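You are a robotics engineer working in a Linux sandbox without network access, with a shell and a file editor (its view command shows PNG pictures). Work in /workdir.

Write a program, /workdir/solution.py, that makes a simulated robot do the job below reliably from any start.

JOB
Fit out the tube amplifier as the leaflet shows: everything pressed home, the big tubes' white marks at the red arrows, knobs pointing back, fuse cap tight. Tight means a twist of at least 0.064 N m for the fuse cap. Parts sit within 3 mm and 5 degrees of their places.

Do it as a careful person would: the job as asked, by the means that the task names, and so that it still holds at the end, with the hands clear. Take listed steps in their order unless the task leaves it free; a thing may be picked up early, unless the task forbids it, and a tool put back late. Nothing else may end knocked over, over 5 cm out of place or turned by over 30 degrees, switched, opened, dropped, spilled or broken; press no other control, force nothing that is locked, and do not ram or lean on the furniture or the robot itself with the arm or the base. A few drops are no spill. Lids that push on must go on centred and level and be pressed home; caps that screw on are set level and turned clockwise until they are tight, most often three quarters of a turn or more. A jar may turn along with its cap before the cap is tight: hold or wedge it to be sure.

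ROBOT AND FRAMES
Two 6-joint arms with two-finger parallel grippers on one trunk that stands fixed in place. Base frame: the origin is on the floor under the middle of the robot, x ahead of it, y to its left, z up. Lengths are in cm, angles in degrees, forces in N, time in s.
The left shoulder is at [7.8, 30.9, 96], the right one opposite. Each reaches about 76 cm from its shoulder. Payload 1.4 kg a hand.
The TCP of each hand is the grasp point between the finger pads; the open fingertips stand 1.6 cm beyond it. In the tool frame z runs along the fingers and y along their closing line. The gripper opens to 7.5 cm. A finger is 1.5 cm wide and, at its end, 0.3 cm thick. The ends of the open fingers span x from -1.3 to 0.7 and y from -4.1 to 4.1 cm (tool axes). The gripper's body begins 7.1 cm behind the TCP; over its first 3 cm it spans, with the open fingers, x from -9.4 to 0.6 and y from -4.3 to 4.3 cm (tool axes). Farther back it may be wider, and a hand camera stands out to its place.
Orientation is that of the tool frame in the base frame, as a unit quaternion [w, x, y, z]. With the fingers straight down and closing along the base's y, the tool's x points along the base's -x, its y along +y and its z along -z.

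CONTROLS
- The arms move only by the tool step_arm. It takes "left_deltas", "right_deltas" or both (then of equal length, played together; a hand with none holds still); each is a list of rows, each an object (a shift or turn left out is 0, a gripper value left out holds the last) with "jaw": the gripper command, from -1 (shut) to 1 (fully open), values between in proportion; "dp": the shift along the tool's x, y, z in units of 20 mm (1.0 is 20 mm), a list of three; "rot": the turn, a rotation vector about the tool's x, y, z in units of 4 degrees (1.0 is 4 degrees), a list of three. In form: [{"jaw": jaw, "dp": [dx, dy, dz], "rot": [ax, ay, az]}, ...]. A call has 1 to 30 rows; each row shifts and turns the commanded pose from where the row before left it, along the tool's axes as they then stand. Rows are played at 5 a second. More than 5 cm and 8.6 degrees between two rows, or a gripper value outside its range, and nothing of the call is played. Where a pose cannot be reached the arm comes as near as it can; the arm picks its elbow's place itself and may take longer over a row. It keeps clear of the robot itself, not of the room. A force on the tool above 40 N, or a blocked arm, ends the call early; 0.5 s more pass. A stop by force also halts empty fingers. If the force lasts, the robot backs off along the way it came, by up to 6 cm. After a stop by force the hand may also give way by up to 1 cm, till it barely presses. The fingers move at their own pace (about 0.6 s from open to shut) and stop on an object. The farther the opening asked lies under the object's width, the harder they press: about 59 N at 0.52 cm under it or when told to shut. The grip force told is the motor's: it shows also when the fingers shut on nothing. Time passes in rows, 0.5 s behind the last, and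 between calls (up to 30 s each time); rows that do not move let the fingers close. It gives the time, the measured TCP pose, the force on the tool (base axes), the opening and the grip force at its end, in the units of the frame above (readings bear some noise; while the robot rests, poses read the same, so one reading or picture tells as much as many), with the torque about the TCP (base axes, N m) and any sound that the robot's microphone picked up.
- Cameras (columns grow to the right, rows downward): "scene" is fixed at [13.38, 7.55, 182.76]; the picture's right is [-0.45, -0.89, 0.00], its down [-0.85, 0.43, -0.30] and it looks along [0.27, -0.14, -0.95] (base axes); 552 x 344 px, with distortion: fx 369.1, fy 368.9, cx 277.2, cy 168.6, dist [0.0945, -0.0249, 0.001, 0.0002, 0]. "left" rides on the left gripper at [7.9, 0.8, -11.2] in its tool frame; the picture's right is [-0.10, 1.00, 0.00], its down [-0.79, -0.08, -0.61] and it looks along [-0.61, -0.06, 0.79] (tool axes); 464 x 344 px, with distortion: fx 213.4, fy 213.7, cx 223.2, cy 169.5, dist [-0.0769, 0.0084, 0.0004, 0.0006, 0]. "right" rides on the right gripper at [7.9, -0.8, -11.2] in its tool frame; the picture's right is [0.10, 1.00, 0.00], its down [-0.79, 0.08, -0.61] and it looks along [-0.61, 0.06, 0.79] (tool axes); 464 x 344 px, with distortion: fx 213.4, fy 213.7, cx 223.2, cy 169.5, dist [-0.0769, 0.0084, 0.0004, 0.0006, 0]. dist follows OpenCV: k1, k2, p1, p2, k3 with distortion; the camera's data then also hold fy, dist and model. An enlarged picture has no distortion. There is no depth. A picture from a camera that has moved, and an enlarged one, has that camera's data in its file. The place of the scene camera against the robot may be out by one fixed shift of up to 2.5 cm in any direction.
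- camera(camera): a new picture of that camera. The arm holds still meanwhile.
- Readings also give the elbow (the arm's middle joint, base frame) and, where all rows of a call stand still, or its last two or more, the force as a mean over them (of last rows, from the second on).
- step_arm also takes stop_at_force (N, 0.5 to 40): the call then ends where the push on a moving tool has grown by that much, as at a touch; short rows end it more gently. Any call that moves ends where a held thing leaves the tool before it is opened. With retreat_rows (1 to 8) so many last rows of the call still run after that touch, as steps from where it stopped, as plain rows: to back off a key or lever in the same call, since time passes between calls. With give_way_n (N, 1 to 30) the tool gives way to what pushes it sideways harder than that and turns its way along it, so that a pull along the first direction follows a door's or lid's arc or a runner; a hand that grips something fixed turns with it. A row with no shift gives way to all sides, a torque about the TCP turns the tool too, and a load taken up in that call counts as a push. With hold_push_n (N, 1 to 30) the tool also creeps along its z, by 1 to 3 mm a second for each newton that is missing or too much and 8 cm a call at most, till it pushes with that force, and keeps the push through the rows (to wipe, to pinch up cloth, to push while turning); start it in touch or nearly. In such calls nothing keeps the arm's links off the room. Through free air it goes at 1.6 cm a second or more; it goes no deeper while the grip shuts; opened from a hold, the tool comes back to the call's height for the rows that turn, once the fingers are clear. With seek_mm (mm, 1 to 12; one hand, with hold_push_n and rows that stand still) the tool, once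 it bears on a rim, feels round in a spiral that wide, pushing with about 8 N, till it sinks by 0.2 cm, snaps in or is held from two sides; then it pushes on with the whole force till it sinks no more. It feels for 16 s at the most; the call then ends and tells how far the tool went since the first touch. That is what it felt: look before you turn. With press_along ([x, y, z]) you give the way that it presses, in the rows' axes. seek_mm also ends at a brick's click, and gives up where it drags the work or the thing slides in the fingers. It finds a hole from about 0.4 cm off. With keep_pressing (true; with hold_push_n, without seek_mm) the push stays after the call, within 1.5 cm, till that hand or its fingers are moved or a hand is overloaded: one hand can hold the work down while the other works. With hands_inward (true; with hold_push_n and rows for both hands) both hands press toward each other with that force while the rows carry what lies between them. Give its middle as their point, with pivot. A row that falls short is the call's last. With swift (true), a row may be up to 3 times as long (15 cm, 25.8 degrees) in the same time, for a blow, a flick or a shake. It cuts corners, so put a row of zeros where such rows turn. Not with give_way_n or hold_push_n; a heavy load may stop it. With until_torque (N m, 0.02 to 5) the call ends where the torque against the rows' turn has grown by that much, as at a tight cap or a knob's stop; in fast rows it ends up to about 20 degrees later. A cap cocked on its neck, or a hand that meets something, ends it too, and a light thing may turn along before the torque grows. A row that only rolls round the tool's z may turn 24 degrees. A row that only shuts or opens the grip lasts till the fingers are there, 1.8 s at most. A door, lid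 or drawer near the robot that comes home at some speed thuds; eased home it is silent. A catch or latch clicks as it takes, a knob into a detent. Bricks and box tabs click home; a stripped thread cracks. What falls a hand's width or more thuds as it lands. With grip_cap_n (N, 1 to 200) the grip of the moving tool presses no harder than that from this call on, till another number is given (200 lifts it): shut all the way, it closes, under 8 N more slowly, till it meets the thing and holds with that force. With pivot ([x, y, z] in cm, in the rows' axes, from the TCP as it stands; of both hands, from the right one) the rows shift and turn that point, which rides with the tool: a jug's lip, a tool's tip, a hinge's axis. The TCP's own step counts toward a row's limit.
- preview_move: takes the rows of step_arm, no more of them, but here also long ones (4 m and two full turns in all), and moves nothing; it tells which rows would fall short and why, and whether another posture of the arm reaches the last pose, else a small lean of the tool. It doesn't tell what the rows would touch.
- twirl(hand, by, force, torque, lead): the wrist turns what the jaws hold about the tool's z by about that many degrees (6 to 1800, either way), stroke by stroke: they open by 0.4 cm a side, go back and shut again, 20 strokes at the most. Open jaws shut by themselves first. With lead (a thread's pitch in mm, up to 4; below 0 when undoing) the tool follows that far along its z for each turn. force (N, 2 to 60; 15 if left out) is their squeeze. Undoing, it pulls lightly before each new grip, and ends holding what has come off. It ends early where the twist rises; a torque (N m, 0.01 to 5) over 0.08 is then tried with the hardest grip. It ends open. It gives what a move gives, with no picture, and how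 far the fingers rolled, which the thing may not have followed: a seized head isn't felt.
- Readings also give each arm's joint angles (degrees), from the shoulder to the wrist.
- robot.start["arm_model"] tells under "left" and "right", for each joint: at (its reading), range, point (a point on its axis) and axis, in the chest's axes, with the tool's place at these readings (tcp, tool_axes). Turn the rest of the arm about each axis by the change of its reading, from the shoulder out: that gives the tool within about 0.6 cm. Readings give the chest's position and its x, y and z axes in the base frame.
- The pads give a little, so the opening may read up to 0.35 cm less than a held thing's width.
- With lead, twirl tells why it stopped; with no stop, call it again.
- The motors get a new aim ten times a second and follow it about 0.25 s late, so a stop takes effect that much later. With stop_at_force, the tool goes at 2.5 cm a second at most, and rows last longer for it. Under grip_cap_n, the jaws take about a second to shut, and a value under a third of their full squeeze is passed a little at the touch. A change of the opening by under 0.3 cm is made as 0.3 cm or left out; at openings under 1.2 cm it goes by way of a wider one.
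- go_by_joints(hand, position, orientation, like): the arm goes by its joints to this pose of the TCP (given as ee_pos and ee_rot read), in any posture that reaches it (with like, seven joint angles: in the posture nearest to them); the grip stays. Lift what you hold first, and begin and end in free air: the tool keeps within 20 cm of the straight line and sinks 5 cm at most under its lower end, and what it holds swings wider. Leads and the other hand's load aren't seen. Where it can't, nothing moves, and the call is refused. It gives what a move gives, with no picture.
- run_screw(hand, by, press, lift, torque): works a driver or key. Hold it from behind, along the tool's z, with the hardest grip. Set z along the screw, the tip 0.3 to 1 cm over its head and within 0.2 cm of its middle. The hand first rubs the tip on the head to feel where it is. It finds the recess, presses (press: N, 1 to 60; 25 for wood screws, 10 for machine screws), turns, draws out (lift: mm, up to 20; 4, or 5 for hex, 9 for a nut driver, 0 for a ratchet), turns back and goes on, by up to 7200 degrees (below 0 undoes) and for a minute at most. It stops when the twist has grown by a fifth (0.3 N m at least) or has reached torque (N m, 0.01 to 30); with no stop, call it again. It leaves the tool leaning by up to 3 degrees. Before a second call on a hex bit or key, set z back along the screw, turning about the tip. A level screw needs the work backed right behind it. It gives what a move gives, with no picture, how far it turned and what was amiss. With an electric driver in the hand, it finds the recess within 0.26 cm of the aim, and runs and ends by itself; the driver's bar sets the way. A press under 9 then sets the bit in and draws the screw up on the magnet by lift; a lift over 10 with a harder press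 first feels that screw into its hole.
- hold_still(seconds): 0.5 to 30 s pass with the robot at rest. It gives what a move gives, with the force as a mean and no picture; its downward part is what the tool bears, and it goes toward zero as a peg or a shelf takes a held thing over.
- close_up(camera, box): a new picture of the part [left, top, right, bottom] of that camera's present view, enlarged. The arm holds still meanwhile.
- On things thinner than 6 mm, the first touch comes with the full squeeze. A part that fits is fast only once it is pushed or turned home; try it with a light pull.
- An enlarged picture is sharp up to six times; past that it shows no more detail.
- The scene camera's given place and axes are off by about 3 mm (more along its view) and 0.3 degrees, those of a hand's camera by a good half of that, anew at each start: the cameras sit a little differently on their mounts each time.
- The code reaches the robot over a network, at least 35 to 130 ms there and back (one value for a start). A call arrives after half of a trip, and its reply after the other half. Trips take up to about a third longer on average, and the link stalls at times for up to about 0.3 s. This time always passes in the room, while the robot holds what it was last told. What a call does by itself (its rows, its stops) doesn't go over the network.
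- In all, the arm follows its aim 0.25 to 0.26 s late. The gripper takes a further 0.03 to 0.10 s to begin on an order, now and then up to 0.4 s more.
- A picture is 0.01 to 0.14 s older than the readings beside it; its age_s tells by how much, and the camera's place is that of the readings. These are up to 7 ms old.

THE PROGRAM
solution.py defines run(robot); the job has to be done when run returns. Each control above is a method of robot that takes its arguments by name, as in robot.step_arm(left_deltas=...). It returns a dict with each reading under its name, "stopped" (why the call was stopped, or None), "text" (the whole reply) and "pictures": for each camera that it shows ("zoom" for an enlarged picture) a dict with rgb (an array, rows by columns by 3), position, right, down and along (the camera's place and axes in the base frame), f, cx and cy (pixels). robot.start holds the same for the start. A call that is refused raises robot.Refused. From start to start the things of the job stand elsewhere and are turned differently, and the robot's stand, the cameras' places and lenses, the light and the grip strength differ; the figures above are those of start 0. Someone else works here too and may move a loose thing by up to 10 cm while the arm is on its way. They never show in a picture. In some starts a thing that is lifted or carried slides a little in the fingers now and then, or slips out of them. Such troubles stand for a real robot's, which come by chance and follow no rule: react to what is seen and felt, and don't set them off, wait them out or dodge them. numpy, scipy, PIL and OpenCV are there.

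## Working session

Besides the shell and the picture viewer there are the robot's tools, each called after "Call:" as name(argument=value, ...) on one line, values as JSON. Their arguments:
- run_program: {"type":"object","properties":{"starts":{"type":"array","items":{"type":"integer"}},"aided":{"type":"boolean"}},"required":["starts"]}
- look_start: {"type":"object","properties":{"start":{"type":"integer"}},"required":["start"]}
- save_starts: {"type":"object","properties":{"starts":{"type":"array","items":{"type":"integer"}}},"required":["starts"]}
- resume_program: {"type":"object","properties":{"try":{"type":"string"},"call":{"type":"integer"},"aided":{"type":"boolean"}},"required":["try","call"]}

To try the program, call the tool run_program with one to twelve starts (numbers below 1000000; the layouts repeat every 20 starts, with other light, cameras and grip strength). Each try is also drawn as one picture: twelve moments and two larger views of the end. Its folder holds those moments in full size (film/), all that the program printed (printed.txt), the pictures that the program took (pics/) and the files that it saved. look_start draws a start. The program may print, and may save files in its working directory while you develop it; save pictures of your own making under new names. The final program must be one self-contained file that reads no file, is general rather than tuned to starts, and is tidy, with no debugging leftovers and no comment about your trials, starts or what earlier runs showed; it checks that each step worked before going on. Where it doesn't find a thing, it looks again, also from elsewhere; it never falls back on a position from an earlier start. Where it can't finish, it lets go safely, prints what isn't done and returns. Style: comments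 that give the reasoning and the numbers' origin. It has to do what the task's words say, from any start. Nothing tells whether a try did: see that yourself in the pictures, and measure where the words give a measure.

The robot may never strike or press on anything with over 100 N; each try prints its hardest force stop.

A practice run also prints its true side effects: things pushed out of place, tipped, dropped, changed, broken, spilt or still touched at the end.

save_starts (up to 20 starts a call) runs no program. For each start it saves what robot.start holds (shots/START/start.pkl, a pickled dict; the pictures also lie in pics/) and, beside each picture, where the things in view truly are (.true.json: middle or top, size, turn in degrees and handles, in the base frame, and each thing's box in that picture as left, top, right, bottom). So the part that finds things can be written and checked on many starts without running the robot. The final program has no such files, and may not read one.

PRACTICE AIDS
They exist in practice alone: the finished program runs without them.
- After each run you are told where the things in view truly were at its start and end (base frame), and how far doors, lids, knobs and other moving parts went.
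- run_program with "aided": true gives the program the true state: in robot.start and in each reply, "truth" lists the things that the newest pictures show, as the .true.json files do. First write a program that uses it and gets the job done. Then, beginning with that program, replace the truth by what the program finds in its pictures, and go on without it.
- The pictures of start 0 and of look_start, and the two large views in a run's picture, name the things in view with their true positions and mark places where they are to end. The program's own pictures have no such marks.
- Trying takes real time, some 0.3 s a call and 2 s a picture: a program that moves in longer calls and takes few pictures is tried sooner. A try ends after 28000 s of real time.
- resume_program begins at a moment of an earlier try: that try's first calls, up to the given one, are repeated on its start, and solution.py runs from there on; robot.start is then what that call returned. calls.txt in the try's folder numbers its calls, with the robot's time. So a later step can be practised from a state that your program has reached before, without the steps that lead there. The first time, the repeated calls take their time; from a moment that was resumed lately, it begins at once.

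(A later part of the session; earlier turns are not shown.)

```bash
cd /workdir; for s in 66 67; do grep -v -E "inspect|survey|look True| fallen 0|choose|RECOVER|TROUBLE|taken" runs/052_start$s/trace.txt | cut -c1-140; done
```

```text
  99.8 TOPPLED output tube dir 165 1 [((-12.5, 22.5, 0.3), -140.0, 0), ((-18.7, 6.1, -3.7), -113.0, 99)]
 140.9 picked 2.85 c [-18.99   6.33   0.17] top-yaw 162 tilt 99 err [-0.19  0.03  0.03] yaw -172.8 tilt 100
 146.2   sw [-16.8    4.93   0.27] F [-1.1  0.5 -0.1] 2.85 err [-0.21 -0.15  0.26] yaw -22.5 tilt 50
 148.3   sw [-16.97   5.07   0.06] F [-1.1  0.2 -0.8] 2.92 err [-0.28 -0.1   0.35] yaw -23.8 tilt 50
 152.2   sw [-14.13   5.23   0.36] F [-3.7  1.7 -0.3] 2.92 err [-0.05 -0.04  0.42] yaw -28.5 tilt 34
 153.8   sw [-13.39   5.13   1.65] F [-3.4  1.3 -0.1] 2.92 err [-0.01 -0.04  0.42] yaw -31.1 tilt 19
 155.5   sw [-12.48   5.05   3.22] F [-3.3  1.1 -1.1] 2.92 err [ 0.   -0.13  0.5 ] yaw -32.8 tilt 4
 157.6   sw [-12.06   5.38   0.98] F [-1.9  0.9 -0.2] 2.92 err [0.21 0.1  0.5 ] yaw -32.9 tilt 5
 159.7   sw [-12.09   5.41   0.79] F [-1.  -1.   0.7] 2.92 err [0.23 0.22 0.46] yaw -32.9 tilt 5
 162.4   sw [-12.03   5.39   0.58] F [-3.1 -0.8  3.7] 2.92 err [0.31 0.2  0.39] yaw -35.4 tilt 5
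 163.4   sw [-12.02   5.38   0.57] F [-1.9  0.1  1.8] 2.85 err [-0.14  0.2   0.13] yaw 148.0 tilt 5
 165.1   sw [-13.63   5.45   1.41] F [ 0.6  0.3 -0.8] 2.85 err [-0.35 -0.03  0.17] yaw 147.2 tilt 5
 165.1 swung 2.85 c [-13.25   5.37   1.11] top-yaw 4 tilt 0 err [-0.35 -0.03  0.17] yaw 147.2 tilt 5
 165.1 watch sh 0.88/314 [0.81, 0.84] SLID [70.0, 3.7] M [-13.25   5.58  -4.12] y-146.0 t4.1 err [-0.01  0.06  0.03] yaw 1.0 tilt 5 | raw [ 
 175.7 watch sh 0.91/322  SLID [1.0] M [-12.71  30.    -1.3 ] y-165.0 t0.7 err [-0.06  0.03  0.06] yaw 1.0 tilt 2 | raw [-0.01 -0.    0.01 -
 182.2 watch sh 0.90/317  SLID [1.2] M [-12.64  29.8   -3.41] y-165.2 t0.5 err [-0.1   0.01  0.05] yaw 0.8 tilt 1 | raw [-0.01 -0.01  0.   -
 187.6 land [-12.59  30.02  -4.09] F [0.7 0.4 0.2]
 188.8  aim [-12.69  30.02  -4.41] F [ 1.9 -1.1  0.5]
 191.7  aim [-12.56  30.01  -4.71] F [-0.4  0.3 -0.2]
 196.2 RESCUED [((-12.5, 22.5, 0.3), -140.0, 0), ((-12.5, 29.9, 0.3), -76.0, 0)]
 239.9 TOPPLED driver tube dir -179 1 [((-12.1, -4.4, -2.3), -89.0, 0), ((1.5, -26.7, -1.8), -90.0, 0), ((1.5, -31.9, -1.8), -90.0, 0)]
 267.2 no the driver tube has fallen and isn't to be seen
 307.6 TOPPLED rectifier tube dir -165 1 [((-18.4, 2.4, -3.8), -75.0, 102)]
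 349.4 picked 2.89 c [-18.75   2.61   0.06] top-yaw -162 tilt 102 err [-0.15 -0.09  0.12] yaw -173.2 tilt 102
 354.4   sw [-16.41   4.66   0.33] F [0.4 0.1 0.1] 2.89 err [-0.12 -0.01  0.22] yaw -9.8 tilt 52
 356.5   sw [-16.64   4.89  -0.01] F [ 1.4 -0.1 -0.5] 2.96 err [-0.16  0.13  0.17] yaw -10.6 tilt 52
 360.4   sw [-14.08   4.98   0.37] F [-3.9  0.5 -0.1] 2.92 err [0.14 0.21 0.3 ] yaw -9.9 tilt 42
 361.6   sw [-13.49   4.94   1.72] F [-1.3 -0.3  0.4] 2.92 err [0.34 0.17 0.45] yaw -10.6 tilt 31
 362.8   sw [-12.41   4.83   3.16] F [-0.9  0.4  0.2] 2.92 err [0.73 0.15 0.61] yaw -11.1 tilt 9
 364.4   sw [-11.78   5.09   1.14] F [ 1.1 -1.4 -0.5] 2.92 err [1.12 0.22 0.85] yaw -12.7 tilt 5
 365.9   sw [-11.81   5.11   0.84] F [-0.4 -1.4  0.4] 2.92 err [1.18 0.24 0.9 ] yaw -13.5 tilt 5
 368.7   sw [-11.82   5.12   0.78] F [-0.5 -0.2  0.5] 2.92 err [1.25 0.24 0.97] yaw -14.1 tilt 5
 369.6   sw [-11.82   5.13   0.77] F [-0.6 -0.2  0.3] 2.85 err [-0.15  0.25  0.12] yaw 169.0 tilt 5
 371.4   sw [-13.42   5.23   1.62] F [ 1.2 -0.5 -0.9] 2.85 err [-0.26  0.05  0.17] yaw 168.9 tilt 5
 371.4 swung 2.85 c [-13.26   5.35   0.01] top-yaw 21 tilt 0 err [-0.26  0.05  0.17] yaw 168.9 tilt 5
 371.4 watch sh 0.94/314  SLID [80.8, 4.2] M [-13.36   5.32  -4.05] y-168.8 t4.3 err [-0.07 -0.03 -0.  ] yaw 0.2 tilt 5 | raw [-0.   -0.    
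 378.8 watch sh 0.94/314  SLID [0.7] M [-5.16 29.69 -1.22] y-148.5 t0.4 err [-0.13  0.    0.04] yaw 0.5 tilt 1 | raw [ 0.01  0.   -0.02 -0.0
 385.2 watch sh 0.92/225  SLID [0.8] M [-5.47 30.13 -3.49] y-148.2 t0.7 err [-0.12  0.04  0.06] yaw -0.2 tilt 1 | raw [ 0.02 -0.   -0.03 -0.
 390.1 land [-5.17 30.11 -4.36] F [-1.4  0.2  1.3]
 393.0  aim [-4.99 30.11 -4.67] F [-0.3  0.1 -0.2]
 396.9 RESCUED [((-4.9, 30.1, -0.8), -59.0, 0)]
 432.9 TOPPLED shield dir 163 1 [((-6.0, -21.1, -2.0), -90.0, 0), ((-10.2, -25.7, -3.7), -108.0, 90), ((-6.0, -32.3, -2.0), -90.0, 0)]
 475.1 picked 2.44 c [-10.08 -25.5    0.36] top-yaw 162 tilt 90 err [-0.08  0.3  -0.08] tyaw -108.0 tilt 90
 482.3   sw [-14.23  -4.56   2.42] F [-0.8  1.   6.8] 2.37 err [ 0.06  0.18 -0.21] tyaw -88.0 tilt 58
 482.3 RESYNC [-0.48  1.86  1.59 -2.28  1.37 -0.07]
 484.4   sw [-14.89  -4.71   0.9 ] F [-0.5 -0.5  1.4] 2.44 err [-0.04  0.4  -0.23] tyaw -89.0 tilt 78
 487.8   sw [-14.53  -6.56  -1.63] F [-9.1 -1.7  0.5] 2.44 err [ 0.23  0.42 -0.26] tyaw -88.0 tilt 88
 489.5   sw [-13.45  -6.36  -0.9 ] F [-6.2  0.2  0.9] 2.44 err [ 1.34  0.43 -0.13] tyaw -89.0 tilt 90
 491.1   sw [-12.77  -6.25  -0.3 ] F [-5.   0.1 -0.2] 2.44 err [ 2.03  0.54 -0.03] tyaw -89.0 tilt 90
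 493.2   sw [-12.28  -6.44  -0.41] F [-1.4  2.1 -0.2] 2.44 err [2.9  0.27 0.16] tyaw -89.0 tilt 90
 495.3   sw [-11.74  -6.25  -0.92] F [-1.7  1.9  0.8] 2.44 err [3.81 0.39 0.44] tyaw -88.0 tilt 90
 498.0   sw [-11.4   -6.32  -1.2 ] F [-2.8  1.4  1.1] 2.0 err [4.46 0.42 1.22] tyaw -85.0 tilt 91
 499.0   sw [-11.42  -6.33  -1.22] F [-2.5  0.6  0.7] 1.92 err [3.69 0.4  0.8 ] tyaw -85.0 tilt 91
 500.8   sw [-11.84  -6.12  -1.31] F [1.5 0.8 0.6] 1.92 err [3.43 0.62 0.82] tyaw -86.0 tilt 90
 500.8 swung 1.92 c [-11.67  -5.88  -2.94] top-yaw -172 tilt 2 err [3.43 0.62 0.82] tyaw -86.0 tilt 90
 500.8 no the shield can't be made out in the fingers
 503.4  aim [-11.49  -6.11  -6.11] F [-4.7 -1.6  8.7]
 505.0 RESYNC [ 0.22 -2.56 -1.26  3.44 -0.64  0.79]
 505.0 END calls 459 pics 307 cpu 122
  65.8 TOPPLED output tube dir -163 1 [((-12.5, 22.5, 0.3), -140.0, 0), ((-18.0, 0.6, -3.7), -63.0, 100)]
 108.3 picked 2.86 c [-18.28   0.42   0.38] top-yaw -151 tilt 99 err [-0.28 -0.18  0.24] yaw -178.9 tilt 100
 113.3   sw [-16.7    4.4    0.59] F [-1.  -0.1  0.3] 2.86 err [-0.05  0.01  0.25] yaw -8.2 tilt 50
 115.5   sw [-16.73   4.58   0.42] F [-1.   0.5  0.2] 2.93 err [-0.08  0.09  0.29] yaw -8.5 tilt 50
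 119.5   sw [-14.18   4.91   0.43] F [-2.5  0.3  0.3] 2.93 err [0.14 0.22 0.37] yaw -7.5 tilt 41
 120.7   sw [-13.52   4.87   1.79] F [-2.6  0.3  0. ] 2.93 err [0.11 0.17 0.33] yaw -8.9 tilt 27
 121.9   sw [-12.6    4.77   3.35] F [-4.1  1.2  0. ] 2.93 err [0.23 0.17 0.39] yaw -9.6 tilt 11
 123.5   sw [-11.75   5.12   1.06] F [-0.2 -0.7  1.2] 2.93 err [0.38 0.22 0.52] yaw -10.2 tilt 5
 125.0   sw [-11.8    5.11   0.91] F [0.2 0.4 2.6] 2.93 err [0.39 0.21 0.51] yaw -9.2 tilt 5
 127.8   sw [-11.79   5.08   0.77] F [-1.  -1.   0.9] 2.93 err [0.44 0.28 0.49] yaw -10.3 tilt 5
 128.8   sw [-11.79   5.13   0.76] F [-1.5 -0.3  1.6] 2.86 err [-0.15  0.33  0.3 ] yaw 169.9 tilt 4
 130.6   sw [-13.27   5.07   1.82] F [ 1.  -0.6 -0.4] 2.86 err [-0.33  0.06  0.36] yaw 169.9 tilt 5
 130.6 swung 2.86 c [-13.13   5.16   1.5 ] top-yaw 121 tilt 1 err [-0.33  0.06  0.36] yaw 169.9 tilt 5
 130.6 watch sh 0.86/309  SLID [80.7, 4.2] M [-13.16   5.15  -3.94] y-168.9 t3.5 err [-0.05 -0.    0.01] yaw 1.1 tilt 5 | raw [ 0.   -0.   -
 139.9 watch sh 0.89/317  SLID [1.1] M [-12.95  29.88  -1.06] y-177.5 t1.0 err [-0.19  0.05  0.1 ] yaw 0.5 tilt 2 | raw [-0.03 -0.    0.02 -
 146.9 watch sh 0.86/304  SLID [1.5] M [-12.51  29.99  -3.56] y-177.7 t0.4 err [-0.09  0.02  0.  ] yaw 0.3 tilt 1 | raw [-0.02 -0.02  0.01 -
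 152.5 land [-12.65  30.    -4.23] F [ 0.4  0.9 -0.5]
 155.7  aim [-12.58  29.98  -4.7 ] F [ 0.6  0.6 -0.9]
 160.3 RESCUED [((-12.5, 22.5, 0.3), -140.0, 0), ((-12.5, 30.0, 0.3), -88.0, 0)]
 198.9 TOPPLED driver tube dir 177 1 [((1.5, -21.5, -1.8), -90.0, 0), ((-12.1, -4.3, -2.3), -92.0, 0), ((1.5, -31.9, -1.8), -90.0, 0)]
 226.7 no the driver tube has fallen and isn't to be seen
 273.3 TOPPLED rectifier tube dir -165 1 [((-18.6, 2.2, -3.8), -74.0, 102)]
 318.1 picked 2.92 c [-18.96   2.14   0.2 ] top-yaw -160 tilt 102 err [-0.26 -0.36  0.16] yaw -173.1 tilt 102
 322.7   sw [-16.59   5.03   0.26] F [-0.8  0.5  0.8] 2.92 err [-0.21 -0.24  0.24] yaw -9.6 tilt 52
 324.9   sw [-16.69   5.22   0.16] F [-0.4  0.2 -0.2] 2.97 err [-0.22 -0.16  0.34] yaw -10.2 tilt 52
 328.6   sw [-14.05   5.04   0.44] F [ 0.2 -1.1 -0.6] 2.97 err [ 0.17 -0.14  0.56] yaw -14.3 tilt 38
 329.8   sw [-13.16   4.88   1.99] F [-2.3  0.5 -0.7] 2.93 err [ 0.59 -0.1   0.74] yaw -10.2 tilt 20
 330.9   sw [-12.5    4.97   3.4 ] F [-3.2  2.1 -0.8] 2.93 err [ 0.85 -0.1   0.85] yaw -10.1 tilt 9
 332.5   sw [-11.64   5.21   1.2 ] F [ 1.1 -0.3  1.2] 2.93 err [ 1.45 -0.07  1.17] yaw -11.5 tilt 5
 334.3   sw [-11.65   5.25   1.12] F [ 0.8 -0.9  2. ] 2.93 err [ 1.54 -0.03  1.25] yaw -11.7 tilt 5
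 337.1   sw [-11.63   5.24   1.04] F [-0.9 -1.7  2.4] 2.93 err [ 1.62 -0.05  1.31] yaw -11.5 tilt 5
 338.1   sw [-11.65   5.25   1.03] F [-0.7 -0.3  2. ] 2.84 err [-0.17 -0.03  0.33] yaw 169.0 tilt 5
 339.9   sw [-13.19   5.24   1.92] F [ 1.7 -0.6 -0.4] 2.84 err [-0.22 -0.25  0.43] yaw 169.0 tilt 5
 339.9 swung 2.84 c [-13.22   5.05   0.27] top-yaw 56 tilt 0 err [-0.22 -0.25  0.43] yaw 169.0 tilt 5
 339.9 watch sh 0.93/309 [0.88, 0.9] SLID [81.0, 4.2] M [-13.37   5.3   -4.05] y-169.1 t4.1 err [-0.09 -0.01  0.1 ] yaw -0.1 tilt 5 | raw [-
 348.7 watch sh 0.91/297  SLID [0.5] M [-5.02 29.38 -1.07] y-148.5 t0.6 err [-0.11 -0.08  0.09] yaw 0.5 tilt 2 | raw [ 0.02  0.   -0.02 -0.0
 355.4 watch sh 0.93/215  SLID [0.8] M [-5.3  29.91 -3.5 ] y-148.7 t0.6 err [-0.17 -0.07  0.16] yaw 0.3 tilt 1 | raw [ 0.02 -0.   -0.03 -0.1
 360.6 land [-4.85 29.88 -3.74] F [-2.   0.9  2.2]
 361.8  aim [-4.92 29.87 -3.84] F [-1.5 -0.2  6.3]
 363.4  aim [-4.84 29.88 -3.7 ] F [-0.3  0.3  1.3]
 368.0 watch sh 0.93/230  SLID [0.8] M [-5.09 30.02 -3.09] y-148.4 t0.3 err [-0.2  -0.06  0.07] yaw -0.4 tilt 1 | raw [ 0.02 -0.   -0.03 -0.
 373.0 land [-4.89 30.11 -3.72] F [-1.3  0.1  1.4]
 374.2  aim [-4.95 30.11 -3.82] F [-0.4  0.   5.6]
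 375.8  aim [-4.9  30.13 -3.71] F [-1.9  0.4 -0.4]
 380.4 watch sh 0.90/222  SLID [0.9] M [-5.2  29.92 -3.35] y-148.5 t0.2 err [-0.2   0.03  0.11] yaw 0.5 tilt 1 | raw [ 0.03 -0.   -0.03 -0.1
 385.4 land [-5.2  29.98 -4.13] F [-2.3  0.2  0.8]
 386.6  aim [-5.24 29.99 -4.76] F [-0.1  0.2  3. ]
 389.4  aim [-5.05 30.   -4.72] F [-1.4 -0.8 -0.5]
 393.4 RESCUED [((-4.9, 29.9, -0.8), -59.0, 0)]
 426.6 TOPPLED shield dir 167 1 [((-6.0, -21.1, -2.0), -90.0, 0), ((-10.1, -25.8, -3.7), -104.0, 90), ((-6.0, -32.3, -2.0), -90.0, 0)]
 469.7 picked 2.45 c [ -9.93 -25.64   0.48] top-yaw 166 tilt 91 err [-0.03  0.16  0.04] tyaw -104.0 tilt 90
 477.1   sw [-14.15  -5.03   2.58] F [-1.8 -0.5  9.9] 2.43 err [ 0.09  0.13 -0.22] tyaw -82.0 tilt 53
 477.1 RESYNC [-0.    2.38  1.3  -2.52  0.44  0.12]
 479.3   sw [-15.03  -5.28   0.63] F [-1.1  0.7  1. ] 2.47 err [ 0.26  0.25 -0.18] tyaw -90.0 tilt 79
 482.7   sw [-14.27  -5.73  -1.57] F [-8.1 -1.1  3. ] 2.47 err [ 0.55  0.32 -0.18] tyaw -88.0 tilt 82
 483.9   sw [-13.19  -5.59  -0.78] F [-6.9 -0.3  1. ] 2.47 err [ 1.27  0.29 -0.3 ] tyaw -89.0 tilt 63
 485.1   sw [-12.42  -5.53  -0.11] F [-6.4 -0.2  1.3] 2.47 err [ 1.46  0.36 -0.42] tyaw -89.0 tilt 50
 486.7   sw [-11.85  -5.64  -0.31] F [-0.6  0.9  2.2] 2.47 err [ 2.19  0.16 -0.78] tyaw -89.0 tilt 45
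 488.3   sw [-11.68  -5.67  -0.77] F [-1.5  1.4  2.1] 2.47 err [ 2.69  0.13 -1.02] tyaw -89.0 tilt 45
 491.1   sw [-11.45  -5.64  -1.06] F [-2.8  0.8  0.9] 2.45 err [6.   0.27 1.07] tyaw -90.0 tilt 121
 491.9 !! 420 stopped in row 1 (right hand): the held thing left the tool; the commanded pose is now the measured one None 
 491.9   sw [-11.59  -6.06  -1.15] F [-0.6 -0.5 -0.4] 0.0 err [ 4.48 -0.18  1.04] tyaw -89.0 tilt 91
 493.7   sw [-12.88  -5.86  -0.09] F [ 1.9  0.8 -0.9] 0.0 err [3.2  0.03 2.1 ] tyaw -89.0 tilt 91
 493.7 swung 0.0 c [-12.7   -5.77  -1.66] top-yaw 148 tilt 1 err [3.2  0.03 2.1 ] tyaw -89.0 tilt 91
 493.7 no the shield can't be made out in the fingers
 496.6  aim [-12.65  -5.96  -4.8 ] F [-0.1 -0.3 -0.3]
 503.4 END calls 428 pics 272 cpu 110
```

```bash
cd /workdir; ls; wc -l src/*; cat build.sh; cat x15.py
```

```text
__pycache__
build.sh
dev.py
devlog.py
dv.py
e1.py
e2.py
e3.py
e4.py
e5.py
e6.py
e7.py
exlib.py
kin.py
kv.py
ky.py
last.sh
ld.py
mock.py
mont.py
p.sh
pics
pics.py
plot.py
runs
sh.py
shots
sl.py
solution.py
src
st.sh
start0
t1.py
t10.py
t11.py
t12.py
t13.py
t14.py
t15.py
t16.py
t17.py
t18.py
t19.py
t2.py
t20.py
t21.py
t22.py
t23.py
t24.py
t25.py
t26.py
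t27.py
t28.py
t29.py
t3.py
t30.py
t31.py
t32.py
t33.py
t34.py
t35.py
t36.py
t37.py
t38.py
t39.py
t4.py
t40.py
t41.py
t42.py
t43.py
t44.py
t45.py
t46.py
t47.py
t48.py
t49.py
t5.py
t50.py
t51.py
t52.py
t53.py
t54.py
t55.py
t56.py
t6.py
t7.py
t8.py
t9.py
tk.py
tv.sh
v
x1.py
x10.py
x11.py
x12.py
x13.py
x14.py
x15.py
x2.py
x3.py
x4.py
x5.py
x6.py
x7.py
x8.py
x9.py
    81 src/a_geom.py
   225 src/b_edges.py
   174 src/c_kit.py
   455 src/d_arm.py
   267 src/e_parts.py
    71 src/f_plan.py
   841 src/g_job.py
  2114 total
#!/bin/bash
# build.sh exp.py : src + dev logger + experiment;  no argument: the final program
cd /workdir
cat src/[a-z]_*.py > solution.py
if [ -n "$1" ]; then cat devlog.py "$@" >> solution.py; fi
python3 -m py_compile solution.py
# topples parts on purpose, then rescues them
exec_src=None
def topple(job,kind,rng,spread=30,lean=27):
    place=[xy for k,xy in STEPS if k is kind][0]
    loose=[p for p in job.loose(kind) if p.pose[2,2]>.9 and p.pose[1,3]>(26 if kind is OUTPUT else -30) and not(kind is SHIELD and p.pose[1,3]>-24)]; part=loose[rng.integers(len(loose))]
    c=job.choose([part],place) or job.choose(loose,place); arm,part=c[:2]
    job.take(*c); hold=job.hold; arm.rise(3.2,0.6)
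    if kind is not SHIELD:
        hold.end=hold.part.yaw()-arm.facing()+rng.uniform(-25,25); spot=(-12.2,4*arm.outward); job.go(arm,hold.tool(spot,-2)); job.look(arm); arm.glide(hold.tool(spot,MAT_Z+.3)); lean=12; spread=10
    d=arm.facing()+180+rng.uniform(-spread,spread); axis=np.cross(UP,turn_z(d)[:,0]); foot=hold.foot()
    for f in (1,.8,.6,.4):
        T=pose(None,foot)@pose(turn(np.radians(lean*f)*axis))@pose(None,-foot)@arm.tool()
        if arm.ease(T)>6 and clearance(apply(T,hand_points(arm.opening+2)),job.posts())>.3: break
    arm.glide(T,.6); arm.grip(arm.opening+2); job.hold=None; job.parts.remove(part); arm.rise(6)
    tr('TOPPLED',kind.name,'dir %.0f'%wrap(d),f,tt(kind))
def tt(kind): return [(tuple(np.round(np.array(t['centre'])-KIT0,1).tolist()),t['yaw'],t['tilt']) for t in G['robot'].last.get('truth') or [] if t['name']==TNAME[kind.name]]
def ls(kind,T): return 'c %s top-yaw %.0f tilt %.0f %s'%(apply(T,[0,0,kind.length/2]),np.degrees(np.arctan2(T[1,2],T[0,2])),np.degrees(np.arccos(T[2,2])),truth(kind,T))
def _fp(r,kind,guesses,shot,view):
    G['robot'].note(tag='fallen',camera=view.camera,kind=kind.name,pose=r[1],posts=view.posts,clock=G['robot'].clock,side=G['job'].working.side,opening=G['job'].working.opening)
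    if r[0]>.6 or len(guesses)==1: tr('fallen %.2f'%r[0],ls(kind,r[1]))
hook(None,'fallen_pose',_fp)
hook(Job,'pick_up',lambda r,j,arm,kind,T:tr('picked',arm.opening,ls(kind,j.hold.pose())))
hook(Job,'swing_up',lambda r,j:tr('swung',j.hold.arm.opening,ls(j.hold.part.kind,j.hold.pose())))
hook(Job,'rescue',lambda r,j:tr('RESCUED',tt(j.last.part.kind)))
_su=Job.swing_up
def _s(j):
    G['sw']=1
    try: _su(j)
    finally: G['sw']=0
Job.swing_up=_s
hook(Arm,'send',lambda r,a,*x,**k:G.get('sw') and tr('  sw',a.tool()[:3,3],'F',a.force,a.opening,truth(G['job'].hold.part.kind,G['job'].hold.pose())))
_fo=Arm.follow
def _f(a,path,count):
    c=_fo(a,path,count)
    if G.get('sw') and count==40:
        for i,j in ((0,14),(14,17),(17,20),(20,25),(25,30)): a.send(c[i:j])
        return c[30:]
    return c
Arm.follow=_f
def body(robot):
    job=Job(robot); G['job']=job; G['place']=(0,0); job.find_kit(); job.survey()
    rng=np.random.default_rng(int(abs(robot.start['left_ee_pos'][0])*1000))
    for kind in PLAN:
        try:
            topple(job,kind,rng); job.rescue()
        except (Trouble,TypeError) as e:
            tr('no',e); job.recover()
            if job.hold: return
    job.finish()
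PLAN=(OUTPUT,DRIVER,RECTIFIER,SHIELD)
def run(robot): dev(robot,body)
```

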